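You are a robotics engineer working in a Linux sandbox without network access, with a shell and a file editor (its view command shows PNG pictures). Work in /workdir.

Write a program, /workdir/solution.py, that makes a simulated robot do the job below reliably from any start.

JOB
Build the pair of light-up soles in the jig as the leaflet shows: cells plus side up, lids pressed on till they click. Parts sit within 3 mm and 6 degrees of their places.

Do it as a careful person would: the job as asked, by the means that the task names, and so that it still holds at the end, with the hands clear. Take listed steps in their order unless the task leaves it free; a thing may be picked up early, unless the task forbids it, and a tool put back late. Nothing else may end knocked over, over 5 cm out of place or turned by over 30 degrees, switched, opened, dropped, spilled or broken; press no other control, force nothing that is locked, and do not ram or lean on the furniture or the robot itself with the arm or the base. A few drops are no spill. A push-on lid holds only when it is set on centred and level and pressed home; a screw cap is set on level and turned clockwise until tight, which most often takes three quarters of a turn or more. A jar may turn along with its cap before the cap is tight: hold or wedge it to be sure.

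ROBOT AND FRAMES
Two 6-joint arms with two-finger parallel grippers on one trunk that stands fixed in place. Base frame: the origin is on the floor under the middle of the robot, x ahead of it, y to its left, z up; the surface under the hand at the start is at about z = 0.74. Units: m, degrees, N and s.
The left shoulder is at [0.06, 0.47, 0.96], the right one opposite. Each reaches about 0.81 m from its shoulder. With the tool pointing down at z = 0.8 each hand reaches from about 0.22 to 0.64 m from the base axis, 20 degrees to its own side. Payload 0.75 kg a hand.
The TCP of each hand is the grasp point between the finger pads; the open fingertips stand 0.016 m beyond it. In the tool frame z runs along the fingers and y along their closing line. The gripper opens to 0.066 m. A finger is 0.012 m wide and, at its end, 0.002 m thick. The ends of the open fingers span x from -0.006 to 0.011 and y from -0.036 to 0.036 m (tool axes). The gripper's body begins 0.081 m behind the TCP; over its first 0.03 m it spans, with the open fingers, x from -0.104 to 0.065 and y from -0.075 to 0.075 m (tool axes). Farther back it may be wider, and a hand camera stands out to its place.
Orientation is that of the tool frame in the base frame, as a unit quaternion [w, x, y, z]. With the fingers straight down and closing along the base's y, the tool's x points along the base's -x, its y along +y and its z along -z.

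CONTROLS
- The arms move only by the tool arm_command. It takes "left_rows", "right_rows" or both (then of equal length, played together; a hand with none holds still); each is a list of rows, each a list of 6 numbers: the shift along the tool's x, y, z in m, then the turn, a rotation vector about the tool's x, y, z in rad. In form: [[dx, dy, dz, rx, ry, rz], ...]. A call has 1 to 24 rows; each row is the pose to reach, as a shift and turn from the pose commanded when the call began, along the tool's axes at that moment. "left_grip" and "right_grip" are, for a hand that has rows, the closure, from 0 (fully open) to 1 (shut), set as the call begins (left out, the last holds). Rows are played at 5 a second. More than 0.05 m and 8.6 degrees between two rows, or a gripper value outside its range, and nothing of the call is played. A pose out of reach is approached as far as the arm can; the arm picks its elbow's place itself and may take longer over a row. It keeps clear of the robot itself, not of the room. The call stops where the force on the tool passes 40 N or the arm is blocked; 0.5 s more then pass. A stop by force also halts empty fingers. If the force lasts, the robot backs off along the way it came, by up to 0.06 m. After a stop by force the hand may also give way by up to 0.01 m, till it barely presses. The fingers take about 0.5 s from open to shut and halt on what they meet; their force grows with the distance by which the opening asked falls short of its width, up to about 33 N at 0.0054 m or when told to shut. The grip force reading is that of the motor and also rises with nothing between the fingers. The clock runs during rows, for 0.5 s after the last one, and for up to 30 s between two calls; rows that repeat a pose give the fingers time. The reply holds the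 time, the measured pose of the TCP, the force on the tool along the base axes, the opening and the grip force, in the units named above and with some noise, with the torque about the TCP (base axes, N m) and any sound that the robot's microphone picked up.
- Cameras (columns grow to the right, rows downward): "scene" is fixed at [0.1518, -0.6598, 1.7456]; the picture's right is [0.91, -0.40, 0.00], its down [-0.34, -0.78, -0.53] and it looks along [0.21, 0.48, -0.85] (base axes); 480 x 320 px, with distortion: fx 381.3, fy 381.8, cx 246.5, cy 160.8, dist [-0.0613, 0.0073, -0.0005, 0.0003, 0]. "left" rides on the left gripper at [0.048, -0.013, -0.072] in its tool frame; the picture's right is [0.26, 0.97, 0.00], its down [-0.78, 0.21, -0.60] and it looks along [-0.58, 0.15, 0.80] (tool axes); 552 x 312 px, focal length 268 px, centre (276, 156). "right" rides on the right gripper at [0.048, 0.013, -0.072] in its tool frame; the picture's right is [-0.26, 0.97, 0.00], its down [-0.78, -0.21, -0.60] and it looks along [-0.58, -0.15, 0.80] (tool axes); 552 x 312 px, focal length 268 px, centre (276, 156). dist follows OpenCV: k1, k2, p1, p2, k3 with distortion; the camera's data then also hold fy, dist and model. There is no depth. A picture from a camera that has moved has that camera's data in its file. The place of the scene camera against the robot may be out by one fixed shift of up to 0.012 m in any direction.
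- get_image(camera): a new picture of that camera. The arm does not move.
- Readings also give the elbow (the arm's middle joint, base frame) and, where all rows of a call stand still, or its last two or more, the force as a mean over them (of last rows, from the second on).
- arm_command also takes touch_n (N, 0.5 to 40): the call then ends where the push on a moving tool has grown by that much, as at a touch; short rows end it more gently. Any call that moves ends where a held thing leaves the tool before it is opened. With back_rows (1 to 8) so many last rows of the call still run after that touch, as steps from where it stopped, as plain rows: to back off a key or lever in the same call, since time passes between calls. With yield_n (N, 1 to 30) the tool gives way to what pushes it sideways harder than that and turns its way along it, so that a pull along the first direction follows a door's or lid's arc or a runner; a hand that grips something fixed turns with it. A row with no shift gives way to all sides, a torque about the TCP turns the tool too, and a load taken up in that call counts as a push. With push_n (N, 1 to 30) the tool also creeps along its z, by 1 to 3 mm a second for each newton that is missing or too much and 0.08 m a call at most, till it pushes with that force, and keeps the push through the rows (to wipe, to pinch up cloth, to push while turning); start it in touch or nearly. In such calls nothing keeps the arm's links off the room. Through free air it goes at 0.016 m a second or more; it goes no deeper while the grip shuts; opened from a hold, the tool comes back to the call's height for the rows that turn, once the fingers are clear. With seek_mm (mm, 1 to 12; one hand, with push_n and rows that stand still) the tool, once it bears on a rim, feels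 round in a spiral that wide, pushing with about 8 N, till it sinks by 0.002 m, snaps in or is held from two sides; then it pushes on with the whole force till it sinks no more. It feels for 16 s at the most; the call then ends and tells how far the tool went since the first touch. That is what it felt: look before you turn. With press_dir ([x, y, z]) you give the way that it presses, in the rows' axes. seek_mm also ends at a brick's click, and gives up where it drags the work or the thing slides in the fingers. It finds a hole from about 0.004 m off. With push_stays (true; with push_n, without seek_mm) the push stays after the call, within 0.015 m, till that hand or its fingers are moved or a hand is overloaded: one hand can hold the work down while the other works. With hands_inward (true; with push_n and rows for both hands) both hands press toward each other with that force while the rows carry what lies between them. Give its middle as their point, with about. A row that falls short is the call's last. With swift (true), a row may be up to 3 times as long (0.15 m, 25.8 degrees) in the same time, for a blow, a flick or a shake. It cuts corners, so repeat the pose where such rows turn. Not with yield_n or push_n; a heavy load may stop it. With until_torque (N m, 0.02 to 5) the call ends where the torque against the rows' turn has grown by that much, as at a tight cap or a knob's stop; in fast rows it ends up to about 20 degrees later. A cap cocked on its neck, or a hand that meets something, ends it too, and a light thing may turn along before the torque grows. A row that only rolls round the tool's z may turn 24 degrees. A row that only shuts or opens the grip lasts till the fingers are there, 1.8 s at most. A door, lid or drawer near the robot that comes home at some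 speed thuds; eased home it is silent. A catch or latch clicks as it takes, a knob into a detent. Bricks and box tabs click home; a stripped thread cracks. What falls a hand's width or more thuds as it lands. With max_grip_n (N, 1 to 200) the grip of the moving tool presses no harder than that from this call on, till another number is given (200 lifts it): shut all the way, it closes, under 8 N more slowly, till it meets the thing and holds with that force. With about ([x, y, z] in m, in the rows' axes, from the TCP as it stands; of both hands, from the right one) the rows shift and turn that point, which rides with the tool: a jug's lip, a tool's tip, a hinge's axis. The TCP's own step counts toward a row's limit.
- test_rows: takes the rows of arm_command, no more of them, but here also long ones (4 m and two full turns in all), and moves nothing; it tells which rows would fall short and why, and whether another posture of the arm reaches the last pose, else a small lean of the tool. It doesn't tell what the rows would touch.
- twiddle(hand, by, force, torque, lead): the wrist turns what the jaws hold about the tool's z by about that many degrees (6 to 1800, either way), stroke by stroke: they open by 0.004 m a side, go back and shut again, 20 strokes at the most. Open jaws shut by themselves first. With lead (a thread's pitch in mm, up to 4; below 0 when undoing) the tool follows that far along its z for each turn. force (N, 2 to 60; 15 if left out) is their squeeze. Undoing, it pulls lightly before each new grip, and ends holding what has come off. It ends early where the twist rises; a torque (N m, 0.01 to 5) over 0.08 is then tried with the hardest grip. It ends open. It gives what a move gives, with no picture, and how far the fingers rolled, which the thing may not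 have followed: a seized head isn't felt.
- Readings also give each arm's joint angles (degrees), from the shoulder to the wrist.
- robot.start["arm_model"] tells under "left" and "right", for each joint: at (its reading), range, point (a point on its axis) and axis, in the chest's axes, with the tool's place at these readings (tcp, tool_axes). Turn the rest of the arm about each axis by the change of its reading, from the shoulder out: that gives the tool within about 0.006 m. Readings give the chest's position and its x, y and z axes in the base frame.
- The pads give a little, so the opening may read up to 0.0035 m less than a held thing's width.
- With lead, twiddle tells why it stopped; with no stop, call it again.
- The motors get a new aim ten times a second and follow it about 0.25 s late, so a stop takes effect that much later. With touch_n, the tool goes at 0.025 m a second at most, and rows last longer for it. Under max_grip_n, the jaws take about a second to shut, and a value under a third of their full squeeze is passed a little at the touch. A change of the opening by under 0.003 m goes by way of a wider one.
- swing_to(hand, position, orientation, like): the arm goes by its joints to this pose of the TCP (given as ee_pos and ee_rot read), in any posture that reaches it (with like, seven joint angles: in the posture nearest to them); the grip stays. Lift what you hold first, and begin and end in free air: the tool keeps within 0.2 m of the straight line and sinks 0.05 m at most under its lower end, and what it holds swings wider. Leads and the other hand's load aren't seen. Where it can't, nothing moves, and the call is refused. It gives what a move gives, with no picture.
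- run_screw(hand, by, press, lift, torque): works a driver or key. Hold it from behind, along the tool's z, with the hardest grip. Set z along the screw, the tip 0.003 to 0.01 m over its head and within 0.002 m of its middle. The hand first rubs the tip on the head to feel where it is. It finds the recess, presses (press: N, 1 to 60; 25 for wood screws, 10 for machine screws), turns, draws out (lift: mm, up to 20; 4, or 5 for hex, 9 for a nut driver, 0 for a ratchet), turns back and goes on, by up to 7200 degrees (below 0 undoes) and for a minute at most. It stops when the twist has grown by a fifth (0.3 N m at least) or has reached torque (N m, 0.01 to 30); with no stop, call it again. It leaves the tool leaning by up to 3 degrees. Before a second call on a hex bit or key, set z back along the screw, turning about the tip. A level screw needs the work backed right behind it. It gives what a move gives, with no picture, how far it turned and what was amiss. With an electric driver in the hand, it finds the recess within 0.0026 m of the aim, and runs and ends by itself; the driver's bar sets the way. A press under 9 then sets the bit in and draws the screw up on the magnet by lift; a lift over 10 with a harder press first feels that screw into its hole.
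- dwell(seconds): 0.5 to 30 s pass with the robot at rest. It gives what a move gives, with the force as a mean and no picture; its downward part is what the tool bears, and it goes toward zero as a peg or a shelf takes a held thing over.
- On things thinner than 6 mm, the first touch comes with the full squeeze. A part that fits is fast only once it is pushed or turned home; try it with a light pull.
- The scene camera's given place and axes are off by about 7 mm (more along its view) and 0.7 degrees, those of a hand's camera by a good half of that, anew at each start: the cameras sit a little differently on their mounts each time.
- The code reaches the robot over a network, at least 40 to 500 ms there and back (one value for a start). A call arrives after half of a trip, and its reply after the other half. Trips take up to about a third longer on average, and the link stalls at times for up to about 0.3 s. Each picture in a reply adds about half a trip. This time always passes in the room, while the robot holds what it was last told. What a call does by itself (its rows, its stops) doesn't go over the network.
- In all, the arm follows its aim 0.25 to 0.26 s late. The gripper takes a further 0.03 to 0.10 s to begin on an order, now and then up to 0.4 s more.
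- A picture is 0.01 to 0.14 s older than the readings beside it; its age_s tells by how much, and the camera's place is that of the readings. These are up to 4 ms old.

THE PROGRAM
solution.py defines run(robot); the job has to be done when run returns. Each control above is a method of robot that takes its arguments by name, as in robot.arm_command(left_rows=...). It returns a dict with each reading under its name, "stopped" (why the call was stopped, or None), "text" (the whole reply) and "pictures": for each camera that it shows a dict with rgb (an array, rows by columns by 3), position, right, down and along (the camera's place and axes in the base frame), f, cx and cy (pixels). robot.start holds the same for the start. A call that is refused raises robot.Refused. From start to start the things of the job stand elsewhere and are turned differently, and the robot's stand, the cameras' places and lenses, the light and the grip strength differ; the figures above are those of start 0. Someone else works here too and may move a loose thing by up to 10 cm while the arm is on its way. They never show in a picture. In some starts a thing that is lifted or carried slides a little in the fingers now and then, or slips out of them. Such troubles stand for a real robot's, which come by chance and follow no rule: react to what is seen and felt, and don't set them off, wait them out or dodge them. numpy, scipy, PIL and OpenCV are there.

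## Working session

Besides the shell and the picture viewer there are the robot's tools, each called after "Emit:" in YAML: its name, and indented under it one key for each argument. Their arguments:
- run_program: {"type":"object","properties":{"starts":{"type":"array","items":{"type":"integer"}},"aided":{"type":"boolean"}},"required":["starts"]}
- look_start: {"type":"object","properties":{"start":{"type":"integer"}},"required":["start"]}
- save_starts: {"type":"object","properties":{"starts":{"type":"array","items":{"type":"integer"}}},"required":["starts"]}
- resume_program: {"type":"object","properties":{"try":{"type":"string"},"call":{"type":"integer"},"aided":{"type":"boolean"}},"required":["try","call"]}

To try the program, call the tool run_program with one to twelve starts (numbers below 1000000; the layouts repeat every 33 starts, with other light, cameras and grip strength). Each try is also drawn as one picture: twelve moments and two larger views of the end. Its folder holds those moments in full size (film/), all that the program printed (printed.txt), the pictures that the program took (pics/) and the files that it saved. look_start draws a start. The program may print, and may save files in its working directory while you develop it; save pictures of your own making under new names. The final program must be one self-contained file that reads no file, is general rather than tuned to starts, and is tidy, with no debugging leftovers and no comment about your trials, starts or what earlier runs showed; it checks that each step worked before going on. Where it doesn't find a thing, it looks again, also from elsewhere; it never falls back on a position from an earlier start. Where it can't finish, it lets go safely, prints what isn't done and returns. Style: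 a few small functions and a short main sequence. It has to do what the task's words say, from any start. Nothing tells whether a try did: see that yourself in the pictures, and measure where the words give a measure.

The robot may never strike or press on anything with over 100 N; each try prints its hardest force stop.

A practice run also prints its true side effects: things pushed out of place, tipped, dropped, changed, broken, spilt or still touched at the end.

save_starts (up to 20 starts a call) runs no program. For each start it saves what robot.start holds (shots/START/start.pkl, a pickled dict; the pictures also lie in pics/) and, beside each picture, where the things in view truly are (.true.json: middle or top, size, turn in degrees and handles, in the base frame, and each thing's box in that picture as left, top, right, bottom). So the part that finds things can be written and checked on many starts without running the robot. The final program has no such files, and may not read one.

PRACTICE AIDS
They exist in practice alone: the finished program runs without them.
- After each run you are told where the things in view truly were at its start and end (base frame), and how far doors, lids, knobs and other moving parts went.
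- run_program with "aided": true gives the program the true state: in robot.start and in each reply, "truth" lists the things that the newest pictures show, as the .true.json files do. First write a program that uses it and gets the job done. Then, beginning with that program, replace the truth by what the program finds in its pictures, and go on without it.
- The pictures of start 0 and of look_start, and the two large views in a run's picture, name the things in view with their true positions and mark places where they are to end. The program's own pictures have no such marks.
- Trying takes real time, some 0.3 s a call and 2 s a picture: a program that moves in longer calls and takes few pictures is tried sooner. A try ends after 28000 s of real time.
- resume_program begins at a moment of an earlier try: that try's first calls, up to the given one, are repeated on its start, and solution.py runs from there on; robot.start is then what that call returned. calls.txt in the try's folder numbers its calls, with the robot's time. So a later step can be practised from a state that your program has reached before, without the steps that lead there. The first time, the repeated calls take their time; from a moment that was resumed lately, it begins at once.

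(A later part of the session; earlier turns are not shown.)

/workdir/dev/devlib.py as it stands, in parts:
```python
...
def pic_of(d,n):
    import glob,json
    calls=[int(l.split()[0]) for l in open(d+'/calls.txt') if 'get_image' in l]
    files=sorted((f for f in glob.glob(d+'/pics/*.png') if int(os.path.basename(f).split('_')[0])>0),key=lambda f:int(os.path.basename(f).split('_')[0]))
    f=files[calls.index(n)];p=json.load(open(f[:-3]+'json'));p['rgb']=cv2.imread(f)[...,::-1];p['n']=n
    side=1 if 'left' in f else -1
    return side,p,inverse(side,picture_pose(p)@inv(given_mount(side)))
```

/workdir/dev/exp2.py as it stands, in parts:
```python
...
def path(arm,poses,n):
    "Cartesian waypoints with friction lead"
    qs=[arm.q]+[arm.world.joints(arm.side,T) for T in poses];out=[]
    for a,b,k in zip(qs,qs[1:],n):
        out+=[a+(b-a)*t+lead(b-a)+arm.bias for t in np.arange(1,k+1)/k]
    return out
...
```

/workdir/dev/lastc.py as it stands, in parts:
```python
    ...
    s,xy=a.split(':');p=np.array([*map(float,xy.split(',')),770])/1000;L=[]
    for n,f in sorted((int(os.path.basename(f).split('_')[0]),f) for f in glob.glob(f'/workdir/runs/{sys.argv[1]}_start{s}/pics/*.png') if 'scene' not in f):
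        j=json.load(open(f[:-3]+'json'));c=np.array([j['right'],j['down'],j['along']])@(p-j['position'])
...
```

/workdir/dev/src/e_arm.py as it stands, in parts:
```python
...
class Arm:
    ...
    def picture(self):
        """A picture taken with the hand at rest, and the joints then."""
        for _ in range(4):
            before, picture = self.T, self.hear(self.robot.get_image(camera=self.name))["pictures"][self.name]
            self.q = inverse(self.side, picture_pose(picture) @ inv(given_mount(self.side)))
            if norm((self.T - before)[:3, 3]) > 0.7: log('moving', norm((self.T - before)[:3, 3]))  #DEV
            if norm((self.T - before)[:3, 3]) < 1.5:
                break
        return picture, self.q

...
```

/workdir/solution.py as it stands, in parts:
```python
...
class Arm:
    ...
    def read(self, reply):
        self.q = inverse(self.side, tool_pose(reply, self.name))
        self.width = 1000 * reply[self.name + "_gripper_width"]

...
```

View /workdir/v/a.png

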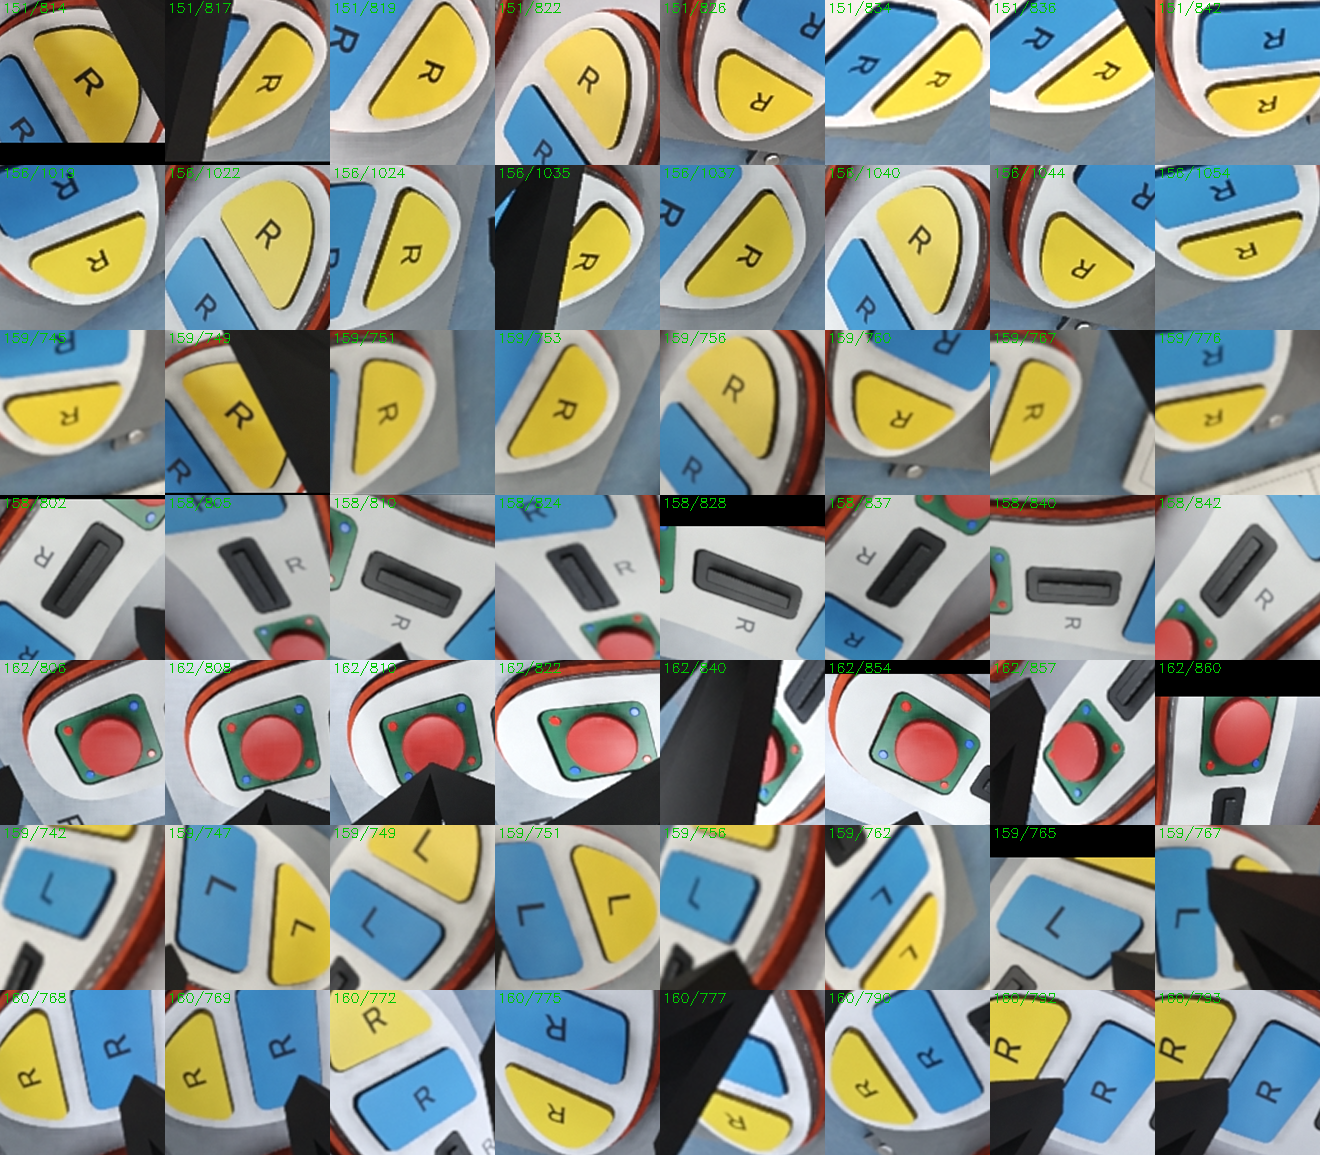

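```bash
cd /workdir; cat > dev/around.py <<'EOF'
"""around.py RUN call... : the hand pictures round these calls, a row each."""
import sys,cv2,numpy as np,glob,os
rows=[]
for a in sys.argv[1:]:
    r,c=a.split(':');c=int(c);d=f'/workdir/runs/{r}'
    calls=[int(l.split()[0]) for l in open(d+'/calls.txt') if 'get_image' in l]
    files=sorted((f for f in glob.glob(d+'/pics/*.png') if int(os.path.basename(f).split('_')[0])>0),key=lambda f:int(os.path.basename(f).split('_')[0]))
    i=np.searchsorted(calls,c);L=[]
    for k in range(i-4,i+6):
        im=cv2.resize(cv2.imread(files[k])[::-1,::-1],(276,156),interpolation=cv2.INTER_AREA);cv2.putText(im,str(calls[k])+('*' if k==i else ''),(2,14),0,.5,(0,255,0),2);L.append(im)
    rows+=[np.hstack(L[:5]),np.hstack(L[5:])]
cv2.imwrite('/workdir/v/a.png',np.vstack(rows))
EOF
python3 dev/around.py 034_start156:209 034_start156:663 034_start156:703; grep -n "dwell" -B14 -A10 dev/src/e_arm.py | cut -c1-150
```

```text
75-                self.aim = self.q
76-                if self.load and "left the tool" in reply["text"]:
77-                    raise Lost
78-                break
79-        return reply
80-
81-    def grip(self, width, force=200):
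82-        """Moves the fingers, with the joints' command eased so that the hand neither creeps on nor presses."""
83-        for _ in range(2):
84-            eased = (self.aim + self.q + self.lead(self.q, self.q)) / 2
85-            if not self.play([eased] * 3, width, max_grip_n=force)["stopped"]:
86-                break
87-
88-    def empty(self):
89:        self.read(self.hear(self.robot.dwell(seconds=0.5)))
90-        return self.width < 1.2
91-
92-    def within_reach(self, T):
93-        """The pose, leant outward about the fingertips as far as the shoulder and the elbow need it."""
94-        tips = carry(T, 16 * Z[None])[0]
95-        axis = np.cross(tips - shoulder(self.side), Z)
96-        poses = pose(tips) @ spin(axis / norm(axis), rad(np.arange(0, 15, 0.5))) @ pose(-tips) @ T
97-        q = self.world.joints(self.side, poses)
98-        return poses[np.argmax(np.minimum(HIGH[1] - q[:, 1], q[:, 2] - LOW[2] + rad(3)).clip(max=0))]
99-
```

View /workdir/v/a.png

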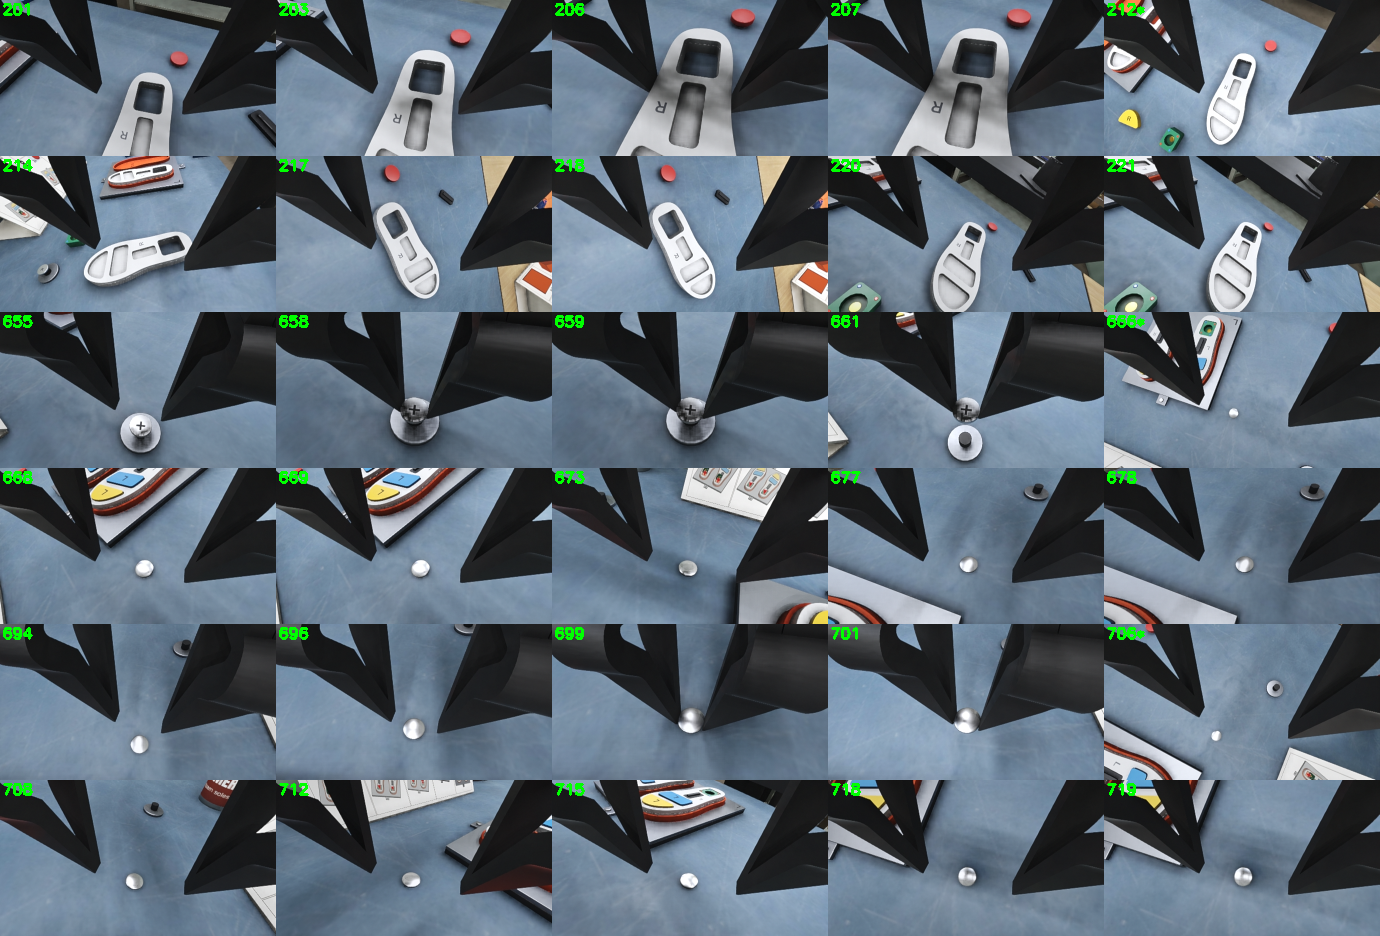

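```bash
cd /workdir; grep -n "#" solution.py | cut -c1-140; grep -n -i "trial\|start [0-9]\|debug\|log(\|truth\|earlier\|practice" solution.py | cut -c1-150; python3 -m pyflakes solution.py 2>&1 | head; python3 - <<'EOF'
import ast,re
s=open('/workdir/solution.py').read();t=ast.parse(s)
fs=[n for n in ast.walk(t) if isinstance(n,ast.FunctionDef)]
print(len(fs),sorted(((n.end_lineno-n.lineno+1,n.name) for n in fs),reverse=True)[:8])
names=[n.name for n in fs]+[x.id for n in t.body if isinstance(n,ast.Assign) for tg in n.targets for x in ast.walk(tg) if isinstance(x,ast.Name)]
print('unused',[n for n in names if len(re.findall(r'\b'+n+r'\b',s))<2])
EOF
```

```text
30:# ---------------------------------------------------------------- poses
82:# ---------------------------------------------------------------- the parts' drawings
116:# Outlines of the left sole: x to the right, y toward the toe.
178:# ---------------------------------------------------------------- the arm and its hand
181:# The joints' ranges for planning, and for commands.
185:# A finger's outline at its tip: x, distance outward from the pad's edge, z.
239:# ---------------------------------------------------------------- pictures
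242:# How much the lower edge of a part's wall counts: a seat hides it and shadows blur it.
515:# ---------------------------------------------------------------- what is known of the room and the arms
517:# An arm's errors: the joints' offsets, the tool's, and a part that holds only near one pose.
739:# ---------------------------------------------------------------- room to move, grasps and routes
748:# Balls (x, y, z, radius) around the hand, which the robot keeps off the edge (x, z) of its own stand.
753:# How far below a part's top the fingertips go.
756:# By how many degrees a part is tipped to go in, and the directions of the corners that may go first.
989:# ---------------------------------------------------------------- moving an arm
991:# A joint comes to rest this far past its command under the arm's weight, and this far short of it by friction.
1206:# ---------------------------------------------------------------- finding the parts
1209:# These lie in shallow pockets, which a jolt may take them out of.
1412:    # ------------------------------------------------------------ carrying the parts
1613:    # ------------------------------------------------------------ seeing a part home
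257:        chroma = np.log(soft / MAT)
263:        self.red, self.blue = np.log(soft[..., 0] / self.light), np.log(soft[..., 2] / self.light)
444:    light = np.log(view.sample(pixels.reshape(-1, 48, 2)).sum(2).clip(0) + 30)
636:    def trial(self, view, shape, T, doubt, **options):
705:                    T, score, count = self.trial(view, shape, T, doubt, reaches=(8, 6, 4, 2.5, 2))
1392:                fits = [self.world.trial(view, SHAPES[1]["cell"], rest.T @ pose(p), doubt) for p, doubt in places]
python3.13: No module named pyflakes
177 [(45, 'route'), (37, 'install'), (31, 'hook_in'), (27, 'sightings'), (26, 'settle'), (25, 'blobs'), (25, 'alignments'), (24, 'fit_mount')]
unused ['run']
```

Emit:
run_program:
  starts: [163,164,165,166,167,168,169,170,171,172,173]

```text
start 163: the program ran to its end; ended at 1501 s after 894 calls; force stops 0; side effects: none; picture: runs/037_start163/film.png
truly, at the start (base frame, m): left outsole middle [0.572, 0.253, 0.747], turned -101.0 degrees; left midsole middle [0.433, -0.218, 0.749], turned -88.0 degrees; left ball cushion middle [0.401, -0.084, 0.744], turned 90.0 degrees; left toe cushion middle [0.291, -0.19, 0.744], turned 110.0 degrees; heel light middle [0.543, 0.504, 0.748], turned -29.0 degrees; coin cell middle [0.633, 0.455, 0.758], turned -97.0 degrees; right outsole middle [0.65, -0.053, 0.747], turned -180.0 degrees; right midsole middle [0.496, 0.37, 0.749], turned -87.0 degrees; right ball cushion middle [0.294, -0.096, 0.744], turned 49.0 degrees; right toe cushion middle [0.284, 0.339, 0.744], turned 95.0 degrees; shank middle [0.32, -0.012, 0.744], turned 167.0 degrees; heel light middle [0.39, -0.44, 0.748], turned -82.0 degrees; coin cell middle [0.538, -0.302, 0.758],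 turned -69.0 degrees; cell lid middle [0.325, 0.429, 0.745], turned 88.0 degrees; cell lid middle [0.685, -0.282, 0.745], turned 157.0 degrees; cell rest middle [0.538, -0.302, 0.748], turned -69.0 degrees
truly, at the end (base frame, m): left outsole middle [0.485, 0.128, 0.755], turned -90.0 degrees; left midsole middle [0.484, 0.128, 0.761], turned -90.0 degrees; left ball cushion middle [0.514, 0.128, 0.768], turned -90.0 degrees; left toe cushion middle [0.552, 0.128, 0.768], turned -90.0 degrees; shank middle [0.471, 0.127, 0.769], turned -90.0 degrees; heel light middle [0.426, 0.127, 0.76], turned -90.0 degrees; right outsole middle [0.485, 0.023, 0.755], turned -90.0 degrees; right midsole middle [0.485, 0.022, 0.761], turned -89.0 degrees; right ball cushion middle [0.515, 0.022, 0.768], turned -90.0 degrees; right toe cushion middle [0.553, 0.023, 0.768], turned -91.0 degrees; shank middle [0.471, 0.022, 0.769], turned 90.0 degrees; heel light middle [0.426, 0.022, 0.76], turned -89.0 degrees; coin cell middle [0.425, 0.022, 0.763], turned 5.0 degrees; cell lid middle [0.426, 0.127, 0.77], turned -91.0 degrees; cell lid middle [0.426, 0.022, 0.77], turned -134.0 degrees; cell rest middle [0.538, -0.302, 0.748], turned -69.0 degrees

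start 164: the program ran to its end; ended at 1349 s after 784 calls; force stops 0; side effects: none; picture: runs/037_start164/film.png
truly, at the start (base frame, m): left outsole middle [0.562, 0.158, 0.747], turned -91.0 degrees; left midsole middle [0.434, -0.35, 0.749], turned -87.0 degrees; left ball cushion middle [0.33, 0.138, 0.744], turned 52.0 degrees; left toe cushion middle [0.37, -0.462, 0.744], turned 47.0 degrees; shank middle [0.381, 0.239, 0.744], turned 48.0 degrees; heel light middle [0.682, 0.38, 0.748], turned -125.0 degrees; coin cell middle [0.593, 0.405, 0.758], turned -95.0 degrees; right outsole middle [0.561, -0.203, 0.747], turned -75.0 degrees; right midsole middle [0.394, 0.329, 0.749], turned -99.0 degrees; right ball cushion middle [0.345, -0.232, 0.744], turned -50.0 degrees; shank middle [0.284, -0.085, 0.744], turned -45.0 degrees; heel light middle [0.506, -0.485, 0.748], turned 146.0 degrees; coin cell middle [0.629, -0.449, 0.758], turned -65.0 degrees; cell lid middle [0.536, 0.337, 0.745], turned -12.0 degrees; cell lid middle [0.294, -0.155, 0.745], turned -29.0 degrees; cell rest middle [0.629, -0.449, 0.748], turned -65.0 degrees
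truly, at the end (base frame, m): left outsole middle [0.484, 0.028, 0.755], turned -90.0 degrees; left midsole middle [0.484, 0.028, 0.761], turned -90.0 degrees; left ball cushion middle [0.515, 0.028, 0.768], turned -89.0 degrees; left toe cushion middle [0.553, 0.028, 0.768], turned -92.0 degrees; shank middle [0.471, 0.028, 0.769], turned 90.0 degrees; heel light middle [0.425, 0.028, 0.76], turned -90.0 degrees; right outsole middle [0.485, -0.078, 0.755], turned -90.0 degrees; right midsole middle [0.486, -0.077, 0.761], turned -90.0 degrees; right ball cushion middle [0.516, -0.078, 0.768], turned -90.0 degrees; right toe cushion middle [0.554, -0.077, 0.768], turned -90.0 degrees; shank middle [0.473, -0.077, 0.769], turned -90.0 degrees; heel light middle [0.427, -0.076, 0.76], turned 90.0 degrees; coin cell middle [0.427, -0.077, 0.763], turned -85.0 degrees; cell lid middle [0.425, 0.028, 0.77], turned 21.0 degrees; cell lid middle [0.427, -0.076, 0.77], turned -170.0 degrees; cell rest middle [0.629, -0.449, 0.748], turned -65.0 degrees

start 165: the program ran to its end; ended at 1307 s after 651 calls; force stops 0; side effects: none; picture: runs/037_start165/film.png
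truly, at the start (base frame, m): left outsole middle [0.465, 0.182, 0.747], turned -90.0 degrees; left midsole middle [0.501, -0.494, 0.749], turned -65.0 degrees; left ball cushion middle [0.269, 0.222, 0.744], turned -178.0 degrees; left toe cushion middle [0.273, -0.359, 0.744], turned 76.0 degrees; shank middle [0.317, 0.162, 0.744], turned 167.0 degrees; coin cell middle [0.404, 0.41, 0.758], turned -89.0 degrees; right outsole middle [0.402, -0.23, 0.747], turned 101.0 degrees; right midsole middle [0.511, 0.298, 0.749], turned -84.0 degrees; right ball cushion middle [0.253, -0.224, 0.744], turned 128.0 degrees; right toe cushion middle [0.195, 0.112, 0.744], turned -46.0 degrees; shank middle [0.196, -0.287, 0.744], turned 109.0 degrees; heel light middle [0.363, -0.333, 0.748], turned -26.0 degrees; coin cell middle [0.568, -0.368, 0.758], turned -127.0 degrees; cell lid middle [0.279, 0.414, 0.745], turned -20.0 degrees; cell lid middle [0.571, -0.095, 0.745], turned -63.0 degrees; cell rest middle [0.568, -0.368, 0.748], turned -127.0 degrees
truly, at the end (base frame, m): left outsole middle [0.385, 0.027, 0.755], turned -91.0 degrees; left midsole middle [0.386, 0.027, 0.761], turned -91.0 degrees; left ball cushion middle [0.416, 0.027, 0.768], turned -92.0 degrees; left toe cushion middle [0.454, 0.027, 0.768], turned -90.0 degrees; shank middle [0.373, 0.027, 0.769], turned -91.0 degrees; heel light middle [0.327, 0.028, 0.76], turned 89.0 degrees; right outsole middle [0.385, -0.078, 0.755], turned -90.0 degrees; right midsole middle [0.385, -0.078, 0.761], turned -90.0 degrees; right ball cushion middle [0.416, -0.078, 0.768], turned -90.0 degrees; right toe cushion middle [0.454, -0.077, 0.768], turned -90.0 degrees; shank middle [0.373, -0.077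, 0.769], turned 90.0 degrees; heel light middle [0.326, -0.077, 0.76], turned 90.0 degrees; cell lid middle [0.327, 0.028, 0.77], turned 81.0 degrees; cell lid middle [0.326, -0.077, 0.77], turned 38.0 degrees; cell rest middle [0.568, -0.368, 0.748], turned -127.0 degrees; sole leaflet middle [0.717, -0.12, 0.873], turned -89.0 degrees

start 166: the program ran to its end; ended at 1915 s after 994 calls; force stops 1, the hardest at 40 N; side effects: none; picture: runs/037_start166/film.png
truly, at the start (base frame, m): left outsole middle [0.41, 0.323, 0.747], turned -90.0 degrees; left midsole middle [0.463, -0.187, 0.749], turned -90.0 degrees; left ball cushion middle [0.511, 0.461, 0.744], turned -90.0 degrees; left toe cushion middle [0.257, -0.081, 0.744], turned -85.0 degrees; shank middle [0.372, 0.441, 0.744], turned 162.0 degrees; heel light middle [0.341, 0.502, 0.748], turned 100.0 degrees; coin cell middle [0.668, 0.472, 0.758], turned -70.0 degrees; right outsole middle [0.425, -0.049, 0.747], turned -93.0 degrees; right midsole middle [0.629, 0.57, 0.749], turned 77.0 degrees; right ball cushion middle [0.365, -0.311, 0.744], turned -150.0 degrees; right toe cushion middle [0.256, 0.055, 0.744], turned 157.0 degrees; shank middle [0.53, -0.297, 0.744], turned -68.0 degrees; heel light middle [0.266, -0.141, 0.748], turned 79.0 degrees; coin cell middle [0.61, -0.288, 0.758], turned -85.0 degrees; cell lid middle [0.267, 0.484, 0.745], turned -72.0 degrees; cell lid middle [0.615, -0.209, 0.745], turned -169.0 degrees
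truly, at the end (base frame, m): left outsole middle [0.435, 0.177, 0.755], turned -90.0 degrees; left midsole middle [0.435, 0.177, 0.761], turned -90.0 degrees; left ball cushion middle [0.466, 0.177, 0.768], turned -90.0 degrees; left toe cushion middle [0.503, 0.177, 0.768], turned -91.0 degrees; shank middle [0.423, 0.177, 0.769], turned -91.0 degrees; heel light middle [0.377, 0.177, 0.76], turned 90.0 degrees; right outsole middle [0.435, 0.072, 0.755], turned -90.0 degrees; right midsole middle [0.435, 0.072, 0.761], turned -90.0 degrees; right ball cushion middle [0.465, 0.071, 0.768], turned -90.0 degrees; right toe cushion middle [0.503, 0.072, 0.768], turned -90.0 degrees; shank middle [0.421, 0.072, 0.769], turned -89.0 degrees; heel light middle [0.376, 0.072, 0.761], turned -90.0 degrees; cell lid middle [0.377, 0.177, 0.77], turned 158.0 degrees; cell lid middle [0.376, 0.072, 0.77], turned 180.0 degrees; cell rest middle [0.61, -0.288, 0.748], turned -85.0 degrees; cell rest middle [0.668, 0.472, 0.748], turned -70.0 degrees

start 167: the program ran to its end; ended at 1218 s after 758 calls; force stops 0; side effects: none; picture: runs/037_start167/film.png
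truly, at the start (base frame, m): left outsole middle [0.442, 0.12, 0.747], turned -91.0 degrees; left midsole middle [0.398, -0.587, 0.749], turned -82.0 degrees; left toe cushion middle [0.598, -0.256, 0.744], turned 119.0 degrees; shank middle [0.376, 0.393, 0.744], turned 90.0 degrees; heel light middle [0.458, 0.416, 0.748], turned 57.0 degrees; coin cell middle [0.556, 0.334, 0.758], turned -103.0 degrees; right outsole middle [0.362, -0.355, 0.747], turned 178.0 degrees; right midsole middle [0.471, 0.222, 0.749], turned -88.0 degrees; right ball cushion middle [0.264, -0.169, 0.744], turned 67.0 degrees; right toe cushion middle [0.384, 0.317, 0.744], turned -176.0 degrees; shank middle [0.256, -0.293, 0.744], turned 0.0 degrees; heel light middle [0.703, -0.34, 0.748], turned -37.0 degrees; cell lid middle [0.267, 0.146, 0.745], turned 160.0 degrees; cell lid middle [0.49, -0.339, 0.745], turned 171.0 degrees; cell rest middle [0.526, -0.428, 0.748], turned -93.0 degrees
truly, at the end (base frame, m): left outsole middle [0.434, -0.022, 0.755], turned -90.0 degrees; left midsole middle [0.435, -0.023, 0.761], turned -89.0 degrees; left ball cushion middle [0.466, -0.023, 0.768], turned -89.0 degrees; left toe cushion middle [0.503, -0.023, 0.768], turned -91.0 degrees; shank middle [0.422, -0.023, 0.769], turned -91.0 degrees; heel light middle [0.377, -0.024, 0.76], turned 90.0 degrees; right outsole middle [0.435, -0.127, 0.755], turned -90.0 degrees; right midsole middle [0.435, -0.126, 0.761], turned -90.0 degrees; right ball cushion middle [0.465, -0.126, 0.768], turned -90.0 degrees; right toe cushion middle [0.503, -0.126, 0.768], turned -91.0 degrees; shank middle [0.422, -0.126, 0.769], turned 90.0 degrees; heel light middle [0.375, -0.126, 0.76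], turned 91.0 degrees; coin cell middle [0.375, -0.126, 0.763], turned 69.0 degrees; cell lid middle [0.377, -0.024, 0.77], turned 6.0 degrees; cell lid middle [0.375, -0.126, 0.77], turned -129.0 degrees; cell rest middle [0.526, -0.428, 0.748], turned -93.0 degrees

start 168: the program ran to its end; ended at 1586 s after 858 calls; force stops 1, the hardest at 40 N; side effects: none; picture: runs/037_start168/film.png
truly, at the start (base frame, m): left outsole middle [0.41, 0.457, 0.747], turned -10.0 degrees; left midsole middle [0.491, -0.137, 0.749], turned 84.0 degrees; left ball cushion middle [0.719, 0.276, 0.744], turned -178.0 degrees; left toe cushion middle [0.554, -0.26, 0.744], turned 161.0 degrees; shank middle [0.473, 0.616, 0.744], turned -106.0 degrees; heel light middle [0.733, 0.401, 0.748], turned -19.0 degrees; coin cell middle [0.546, 0.525, 0.758], turned -96.0 degrees; right outsole middle [0.584, 0.006, 0.747], turned 93.0 degrees; right midsole middle [0.581, 0.406, 0.749], turned -82.0 degrees; right ball cushion middle [0.401, -0.014, 0.744], turned 178.0 degrees; right toe cushion middle [0.352, 0.236, 0.744], turned -52.0 degrees; shank middle [0.573, -0.324, 0.744], turned -151.0 degrees; heel light middle [0.356, -0.124, 0.748], turned -89.0 degrees; coin cell middle [0.689, -0.173, 0.758], turned -55.0 degrees; cell lid middle [0.65, 0.543, 0.745], turned 83.0 degrees; cell lid middle [0.486, -0.28, 0.745], turned 145.0 degrees
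truly, at the end (base frame, m): left outsole middle [0.536, 0.228, 0.755], turned -90.0 degrees; left midsole middle [0.536, 0.227, 0.761], turned -90.0 degrees; left ball cushion middle [0.567, 0.227, 0.768], turned -90.0 degrees; left toe cushion middle [0.605, 0.228, 0.768], turned -88.0 degrees; shank middle [0.524, 0.227, 0.769], turned 90.0 degrees; heel light middle [0.478, 0.226, 0.76], turned -89.0 degrees; right outsole middle [0.536, 0.122, 0.755], turned -90.0 degrees; right midsole middle [0.536, 0.122, 0.761], turned -91.0 degrees; right ball cushion middle [0.567, 0.121, 0.768], turned -91.0 degrees; right toe cushion middle [0.605, 0.121, 0.768], turned -92.0 degrees; shank middle [0.523, 0.123, 0.769], turned -92.0 degrees; heel light middle [0.477, 0.123, 0.76], turned -91.0 degrees; cell lid middle [0.478, 0.226, 0.77], turned 45.0 degrees; cell lid middle [0.477, 0.123, 0.77], turned -125.0 degrees; cell rest middle [0.548, 0.524, 0.748], turned -96.0 degrees

start 169: the program ran to its end; ended at 1140 s after 713 calls; force stops 0; side effects: none; picture: runs/037_start169/film.png
truly, at the start (base frame, m): left outsole middle [0.563, 0.115, 0.747], turned -93.0 degrees; left midsole middle [0.406, -0.519, 0.749], turned -82.0 degrees; left ball cushion middle [0.306, 0.206, 0.744], turned -83.0 degrees; left toe cushion middle [0.597, -0.305, 0.744], turned -118.0 degrees; shank middle [0.28, -0.015, 0.744], turned -26.0 degrees; heel light middle [0.372, 0.277, 0.748], turned -178.0 degrees; coin cell middle [0.646, 0.316, 0.758], turned -93.0 degrees; right outsole middle [0.45, -0.359, 0.747], turned -77.0 degrees; right midsole middle [0.51, 0.261, 0.749], turned -63.0 degrees; right ball cushion middle [0.614, -0.115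, 0.744], turned 9.0 degrees; right toe cushion middle [0.389, 0.093, 0.744], turned -169.0 degrees; shank middle [0.622, -0.49, 0.744], turned -15.0 degrees; heel light middle [0.289, -0.285, 0.748], turned -81.0 degrees; coin cell middle [0.563, -0.47, 0.758], turned -65.0 degrees; cell lid middle [0.317, 0.363, 0.745], turned -105.0 degrees; cell lid middle [0.661, -0.416, 0.745], turned 80.0 degrees
truly, at the end (base frame, m): left outsole middle [0.435, -0.022, 0.755], turned -90.0 degrees; left midsole middle [0.435, -0.023, 0.761], turned -90.0 degrees; left ball cushion middle [0.465, -0.023, 0.768], turned -90.0 degrees; left toe cushion middle [0.503, -0.024, 0.768], turned -90.0 degrees; shank middle [0.423, -0.023, 0.769], turned -90.0 degrees; heel light middle [0.377, -0.023, 0.76], turned -90.0 degrees; right outsole middle [0.434, -0.128, 0.755], turned -90.0 degrees; right midsole middle [0.434, -0.128, 0.761], turned -90.0 degrees; right ball cushion middle [0.464, -0.128, 0.768], turned -91.0 degrees; right toe cushion middle [0.502, -0.128, 0.768], turned -90.0 degrees; shank middle [0.421, -0.127, 0.769], turned -90.0 degrees; heel light middle [0.375, -0.127, 0.76], turned 90.0 degrees; coin cell middle [0.375, -0.127, 0.763], turned -24.0 degrees; cell lid middle [0.377, -0.023, 0.77], turned 74.0 degrees; cell rest middle [0.561, -0.469, 0.748], turned -66.0 degrees; cell rest middle [0.646, 0.314, 0.748], turned -93.0 degrees

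start 170: the program ran to its end; ended at 1333 s after 739 calls; force stops 0; side effects: none; picture: runs/037_start170/film.png
truly, at the start (base frame, m): left outsole middle [0.62, 0.103, 0.747], turned 179.0 degrees; left midsole middle [0.377, -0.106, 0.749], turned 121.0 degrees; left ball cushion middle [0.376, 0.415, 0.744], turned 87.0 degrees; heel light middle [0.31, 0.461, 0.748], turned -111.0 degrees; coin cell middle [0.522, 0.451, 0.758], turned -110.0 degrees; right outsole middle [0.284, -0.318, 0.747], turned 164.0 degrees; right midsole middle [0.63, 0.477, 0.749], turned 13.0 degrees; right ball cushion middle [0.535, -0.083, 0.744], turned 48.0 degrees; right toe cushion middle [0.532, 0.284, 0.744], turned 154.0 degrees; shank middle [0.536, -0.143, 0.744], turned 92.0 degrees; heel light middle [0.45, -0.257, 0.748], turned 12.0 degrees; coin cell middle [0.573, -0.213, 0.758], turned -93.0 degrees; cell lid middle [0.339, 0.523, 0.745], turned -41.0 degrees; cell lid middle [0.543, -0.013, 0.745], turned -150.0 degrees; cell rest middle [0.573, -0.213, 0.748], turned -93.0 degrees; cell rest middle [0.522, 0.451, 0.748], turned -110.0 degrees
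truly, at the end (base frame, m): left outsole middle [0.436, 0.177, 0.755], turned -90.0 degrees; left midsole middle [0.437, 0.178, 0.761], turned -90.0 degrees; left ball cushion middle [0.467, 0.178, 0.768], turned -91.0 degrees; left toe cushion middle [0.504, 0.177, 0.768], turned -90.0 degrees; shank middle [0.423, 0.178, 0.769], turned 90.0 degrees; heel light middle [0.378, 0.178, 0.76], turned -89.0 degrees; right outsole middle [0.434, 0.073, 0.755], turned -90.0 degrees; right midsole middle [0.434, 0.073, 0.761], turned -90.0 degrees; right ball cushion middle [0.464, 0.072, 0.768], turned -90.0 degrees; right toe cushion middle [0.502, 0.072, 0.768], turned -90.0 degrees; shank middle [0.421, 0.073, 0.769], turned -90.0 degrees; heel light middle [0.375, 0.073, 0.76], turned -90.0 degrees; cell lid middle [0.378, 0.178, 0.77], turned 8.0 degrees; cell lid middle [0.375, 0.073, 0.77], turned -169.0 degrees; cell rest middle [0.521, 0.451, 0.748], turned -109.0 degrees; cell rest middle [0.573, -0.213, 0.748], turned -93.0 degrees

start 171: the program ran to its end; ended at 1528 s after 869 calls; force stops 0; side effects: none; picture: runs/037_start171/film.png
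truly, at the start (base frame, m): left outsole middle [0.448, 0.257, 0.747], turned -79.0 degrees; left midsole middle [0.438, -0.225, 0.749], turned -91.0 degrees; left ball cushion middle [0.34, 0.488, 0.744], turned 175.0 degrees; left toe cushion middle [0.304, -0.112, 0.744], turned 110.0 degrees; shank middle [0.509, 0.557, 0.744], turned -117.0 degrees; heel light middle [0.435, 0.524, 0.748], turned 74.0 degrees; coin cell middle [0.714, 0.349, 0.758], turned -95.0 degrees; right outsole middle [0.559, -0.102, 0.747], turned 96.0 degrees; right midsole middle [0.502, 0.408, 0.749], turned -119.0 degrees; right ball cushion middle [0.318, 0.094, 0.744], turned -49.0 degrees; right toe cushion middle [0.35, 0.357, 0.744], turned -170.0 degrees; shank middle [0.426, -0.334, 0.744], turned 1.0 degrees; heel light middle [0.425, -0.102, 0.748], turned -177.0 degrees; coin cell middle [0.526, -0.326, 0.758], turned -52.0 degrees; cell lid middle [0.28, 0.292, 0.745], turned 85.0 degrees; cell lid middle [0.297, -0.304, 0.745], turned 75.0 degrees
truly, at the end (base frame, m): left outsole middle [0.484, 0.127, 0.755], turned -90.0 degrees; left midsole middle [0.484, 0.127, 0.761], turned -90.0 degrees; left ball cushion middle [0.515, 0.127, 0.768], turned -89.0 degrees; left toe cushion middle [0.553, 0.127, 0.768], turned -89.0 degrees; shank middle [0.471, 0.126, 0.769], turned 90.0 degrees; heel light middle [0.425, 0.126, 0.76], turned -90.0 degrees; right outsole middle [0.484, 0.023, 0.755], turned -90.0 degrees; right midsole middle [0.485, 0.022, 0.761], turned -90.0 degrees; right ball cushion middle [0.515, 0.022, 0.768], turned -90.0 degrees; right toe cushion middle [0.552, 0.023, 0.768], turned -90.0 degrees; shank middle [0.471, 0.022, 0.769], turned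 -90.0 degrees; heel light middle [0.426, 0.022, 0.76], turned -90.0 degrees; cell lid middle [0.425, 0.126, 0.77], turned -70.0 degrees; cell lid middle [0.426, 0.022, 0.77], turned -85.0 degrees; cell rest middle [0.526, -0.326, 0.748], turned -52.0 degrees

start 172: the program ran to its end; ended at 1137 s after 704 calls; force stops 0; side effects: none; picture: runs/037_start172/film.png
truly, at the start (base frame, m): left outsole middle [0.657, 0.213, 0.747], turned 39.0 degrees; left midsole middle [0.513, -0.221, 0.749], turned -99.0 degrees; left ball cushion middle [0.502, 0.452, 0.744], turned -173.0 degrees; left toe cushion middle [0.321, 0.202, 0.744], turned -83.0 degrees; shank middle [0.444, 0.232, 0.744], turned -144.0 degrees; heel light middle [0.392, 0.506, 0.748], turned 59.0 degrees; coin cell middle [0.595, 0.465, 0.758], turned -95.0 degrees; right outsole middle [0.599, -0.115, 0.747], turned -91.0 degrees; right midsole middle [0.447, 0.341, 0.749], turned -74.0 degrees; right ball cushion middle [0.329, -0.16, 0.744], turned -170.0 degrees; right toe cushion middle [0.694, 0.409, 0.744], turned 136.0 degrees; shank middle [0.335, -0.234, 0.744], turned 47.0 degrees; heel light middle [0.555, -0.39, 0.748], turned -165.0 degrees; coin cell middle [0.554, -0.313, 0.758], turned -95.0 degrees; cell lid middle [0.615, 0.55, 0.745], turned 127.0 degrees; cell lid middle [0.694, -0.291, 0.745], turned 123.0 degrees
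truly, at the end (base frame, m): left outsole middle [0.485, 0.127, 0.755], turned -90.0 degrees; left midsole middle [0.484, 0.128, 0.761], turned -90.0 degrees; left ball cushion middle [0.515, 0.128, 0.768], turned -89.0 degrees; left toe cushion middle [0.552, 0.127, 0.768], turned -89.0 degrees; shank middle [0.471, 0.127, 0.769], turned 90.0 degrees; heel light middle [0.425, 0.127, 0.76], turned 90.0 degrees; right outsole middle [0.485, 0.023, 0.755], turned -90.0 degrees; right midsole middle [0.485, 0.023, 0.761], turned -90.0 degrees; right ball cushion middle [0.516, 0.023, 0.768], turned -90.0 degrees; right toe cushion middle [0.553, 0.022, 0.768], turned -92.0 degrees; shank middle [0.473, 0.023, 0.769], turned -90.0 degrees; heel light middle [0.427, 0.023, 0.76], turned 90.0 degrees; coin cell middle [0.427, 0.023, 0.763], turned -121.0 degrees; cell lid middle [0.425, 0.127, 0.77], turned 87.0 degrees; cell lid middle [0.427, 0.023, 0.77], turned 151.0 degrees

start 173: the program ran to its end; ended at 1433 s after 811 calls; force stops 0; side effects: none; picture: runs/037_start173/film.png
truly, at the start (base frame, m): left outsole middle [0.468, 0.252, 0.747], turned -89.0 degrees; left midsole middle [0.335, -0.35, 0.749], turned 20.0 degrees; left ball cushion middle [0.298, 0.232, 0.744], turned -170.0 degrees; left toe cushion middle [0.297, 0.048, 0.744], turned -117.0 degrees; shank middle [0.67, 0.404, 0.744], turned 3.0 degrees; heel light middle [0.68, 0.181, 0.748], turned -17.0 degrees; coin cell middle [0.622, 0.373, 0.758], turned -89.0 degrees; right outsole middle [0.602, -0.147, 0.747], turned -86.0 degrees; right midsole middle [0.481, 0.423, 0.749], turned -174.0 degrees; right ball cushion middle [0.36, -0.122, 0.744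], turned 2.0 degrees; right toe cushion middle [0.699, 0.463, 0.744], turned 15.0 degrees; shank middle [0.29, -0.108, 0.744], turned 54.0 degrees; heel light middle [0.46, -0.198, 0.748], turned 112.0 degrees; coin cell middle [0.673, -0.259, 0.758], turned -83.0 degrees; cell lid middle [0.665, 0.075, 0.745], turned 11.0 degrees; cell lid middle [0.452, -0.111, 0.745], turned 136.0 degrees
truly, at the end (base frame, m): left outsole middle [0.486, 0.078, 0.755], turned -90.0 degrees; left midsole middle [0.487, 0.078, 0.761], turned -90.0 degrees; left ball cushion middle [0.517, 0.078, 0.768], turned -91.0 degrees; left toe cushion middle [0.554, 0.078, 0.768], turned -91.0 degrees; shank middle [0.474, 0.078, 0.769], turned -91.0 degrees; heel light middle [0.428, 0.078, 0.76], turned 90.0 degrees; coin cell middle [0.428, 0.077, 0.763], turned -132.0 degrees; right outsole middle [0.484, -0.028, 0.755], turned -90.0 degrees; right midsole middle [0.485, -0.028, 0.761], turned -90.0 degrees; right ball cushion middle [0.515, -0.028, 0.768], turned -91.0 degrees; right toe cushion middle [0.553, -0.028, 0.768], turned -92.0 degrees; shank middle [0.472, -0.027, 0.769], turned -90.0 degrees; heel light middle [0.426, -0.027, 0.76], turned 89.0 degrees; cell lid middle [0.428, 0.078, 0.77], turned 171.0 degrees; cell lid middle [0.426, -0.027, 0.77], turned 67.0 degrees; cell rest middle [0.622, 0.373, 0.748], turned -89.0 degrees
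```

```bash
cd /workdir; for s in $(seq 163 173); do echo "== $s: $(cat runs/037_start$s/printed.txt | tr '\n' '|' | cut -c1-300) dwell=$(grep dwell runs/037_start$s/calls.txt | cut -d' ' -f1 | tr '\n' ' ')"; done; python3 dev/heels.py 037 163:426,127,22 164:426,28,-76 165:327,28,-77 166:377,177,72 167:376,-24,-126 168:478,226,123 169:376,-23,-127 170:377,178,73 171:425,126,22 172:426,127,23 173:427,78,-27
```

```text
== 163:  dwell=
== 164:  dwell=532 
== 165:  dwell=
== 166:  dwell=808 
== 167:  dwell=
== 168:  dwell=
== 169:  dwell=
== 170:  dwell=245 
== 171:  dwell=
== 172:  dwell=
== 173:  dwell=
```

View /workdir/v/a.png

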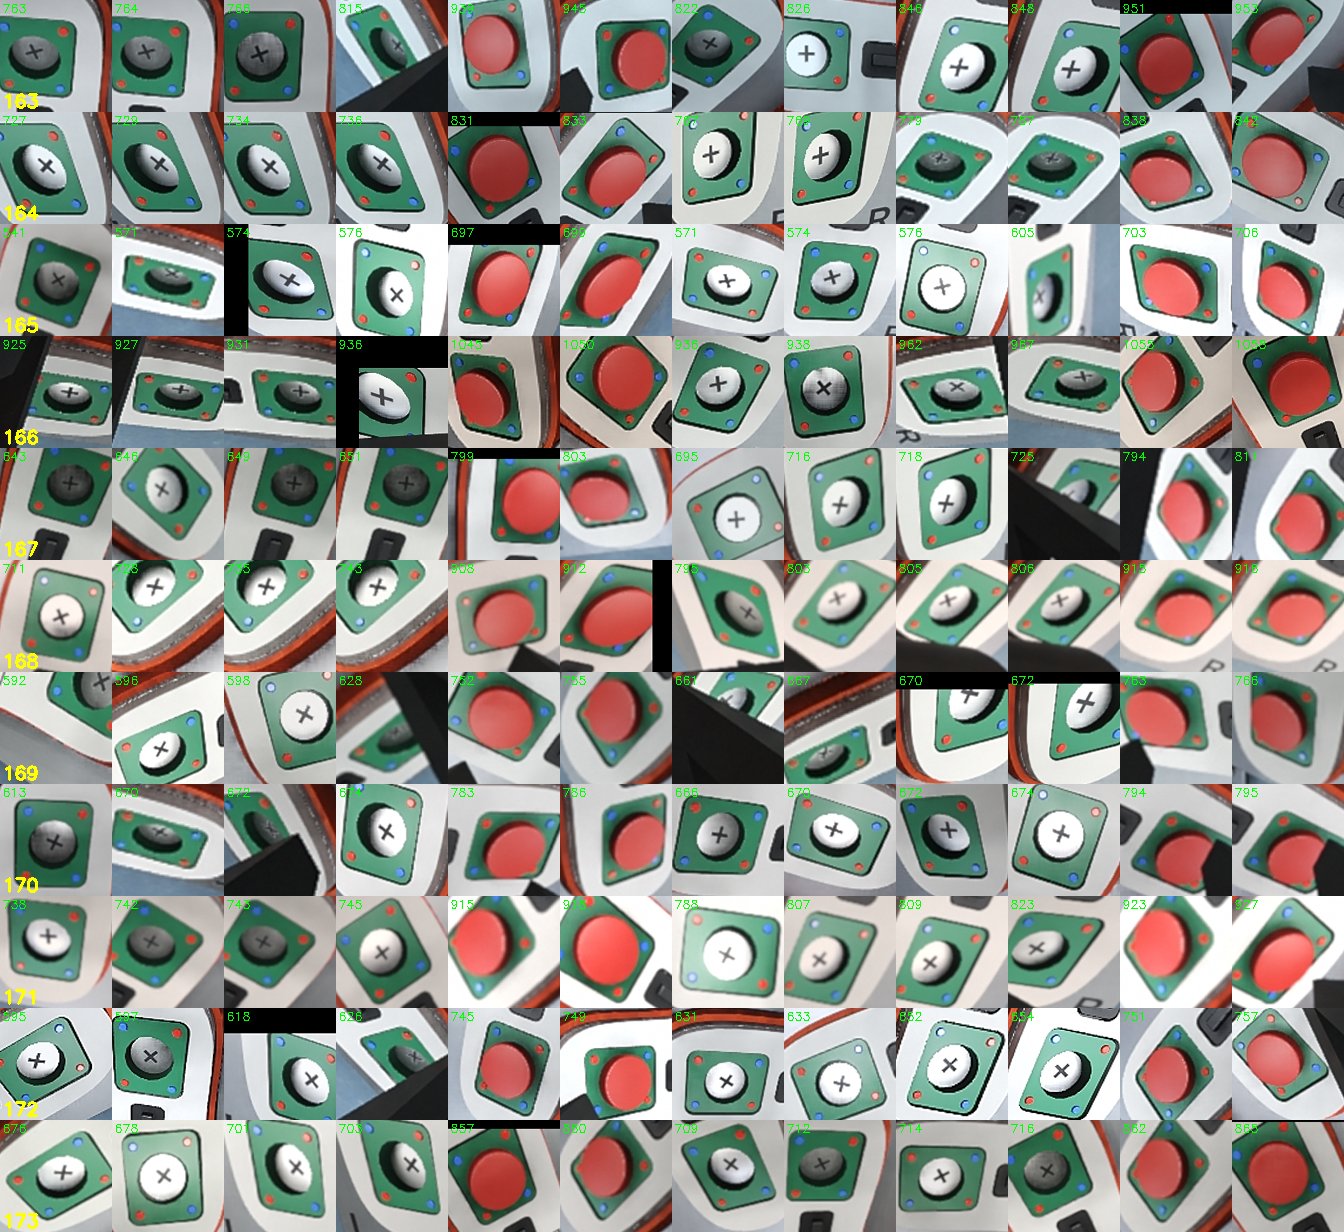

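```bash
cd /workdir; python3 dev/around.py 037_start164:532 037_start166:808 037_start170:245; grep -v "arm_command$\|get_image$\|test_rows$" runs/037_start166/calls.txt runs/037_start168/calls.txt | head; python3 dev/crop.py 037_start169 375 -127 770 672 2000 22 20; cp v/a.png v/b.png; python3 dev/around.py 037_start164:532 037_start166:808 037_start170:245; sed -n '625,680p' runs/037_start169/calls.txt | awk '{printf "%s:%s:%s ", $1,$2,substr($4,1,3)}'
```

```text
runs/037_start166/calls.txt:808 1540.8 s dwell
11
625:992.8:arm 626:992.9:tes 627:993.0:get 628:994.9:arm 629:995.0:get 630:997.2:arm 631:997.3:get 632:999.3:arm 633:1002.6:arm 634:1002.7:get 635:1004.7:arm 636:1007.8:arm 637:1011.2:arm 638:1012.3:arm 639:1012.4:get 640:1015.0:arm 641:1018.1:arm 642:1020.3:arm 643:1020.5:tes 644:1020.6:get 645:1023.4:arm 646:1023.5:get 647:1025.9:arm 648:1027.1:arm 649:1027.2:get 650:1029.2:arm 651:1029.3:get 652:1033.3:arm 653:1033.4:get 654:1036.0:arm 655:1036.1:get 656:1038.6:arm 657:1043.0:arm 658:1044.3:arm 659:1046.1:arm 660:1047.9:arm 661:1048.0:get 662:1051.4:arm 663:1052.7:arm 664:1052.8:get 665:1056.1:arm 666:1059.1:arm 667:1060.1:arm 668:1060.2:get 669:1062.5:arm 670:1062.6:get 671:1065.9:arm 672:1068.6:arm 673:1068.7:get 674:1072.5:arm 675:1073.7:arm 676:1073.8:get 677:1076.5:arm 678:1076.6:get 679:1080.2:arm 680:1081.2:arm 
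```

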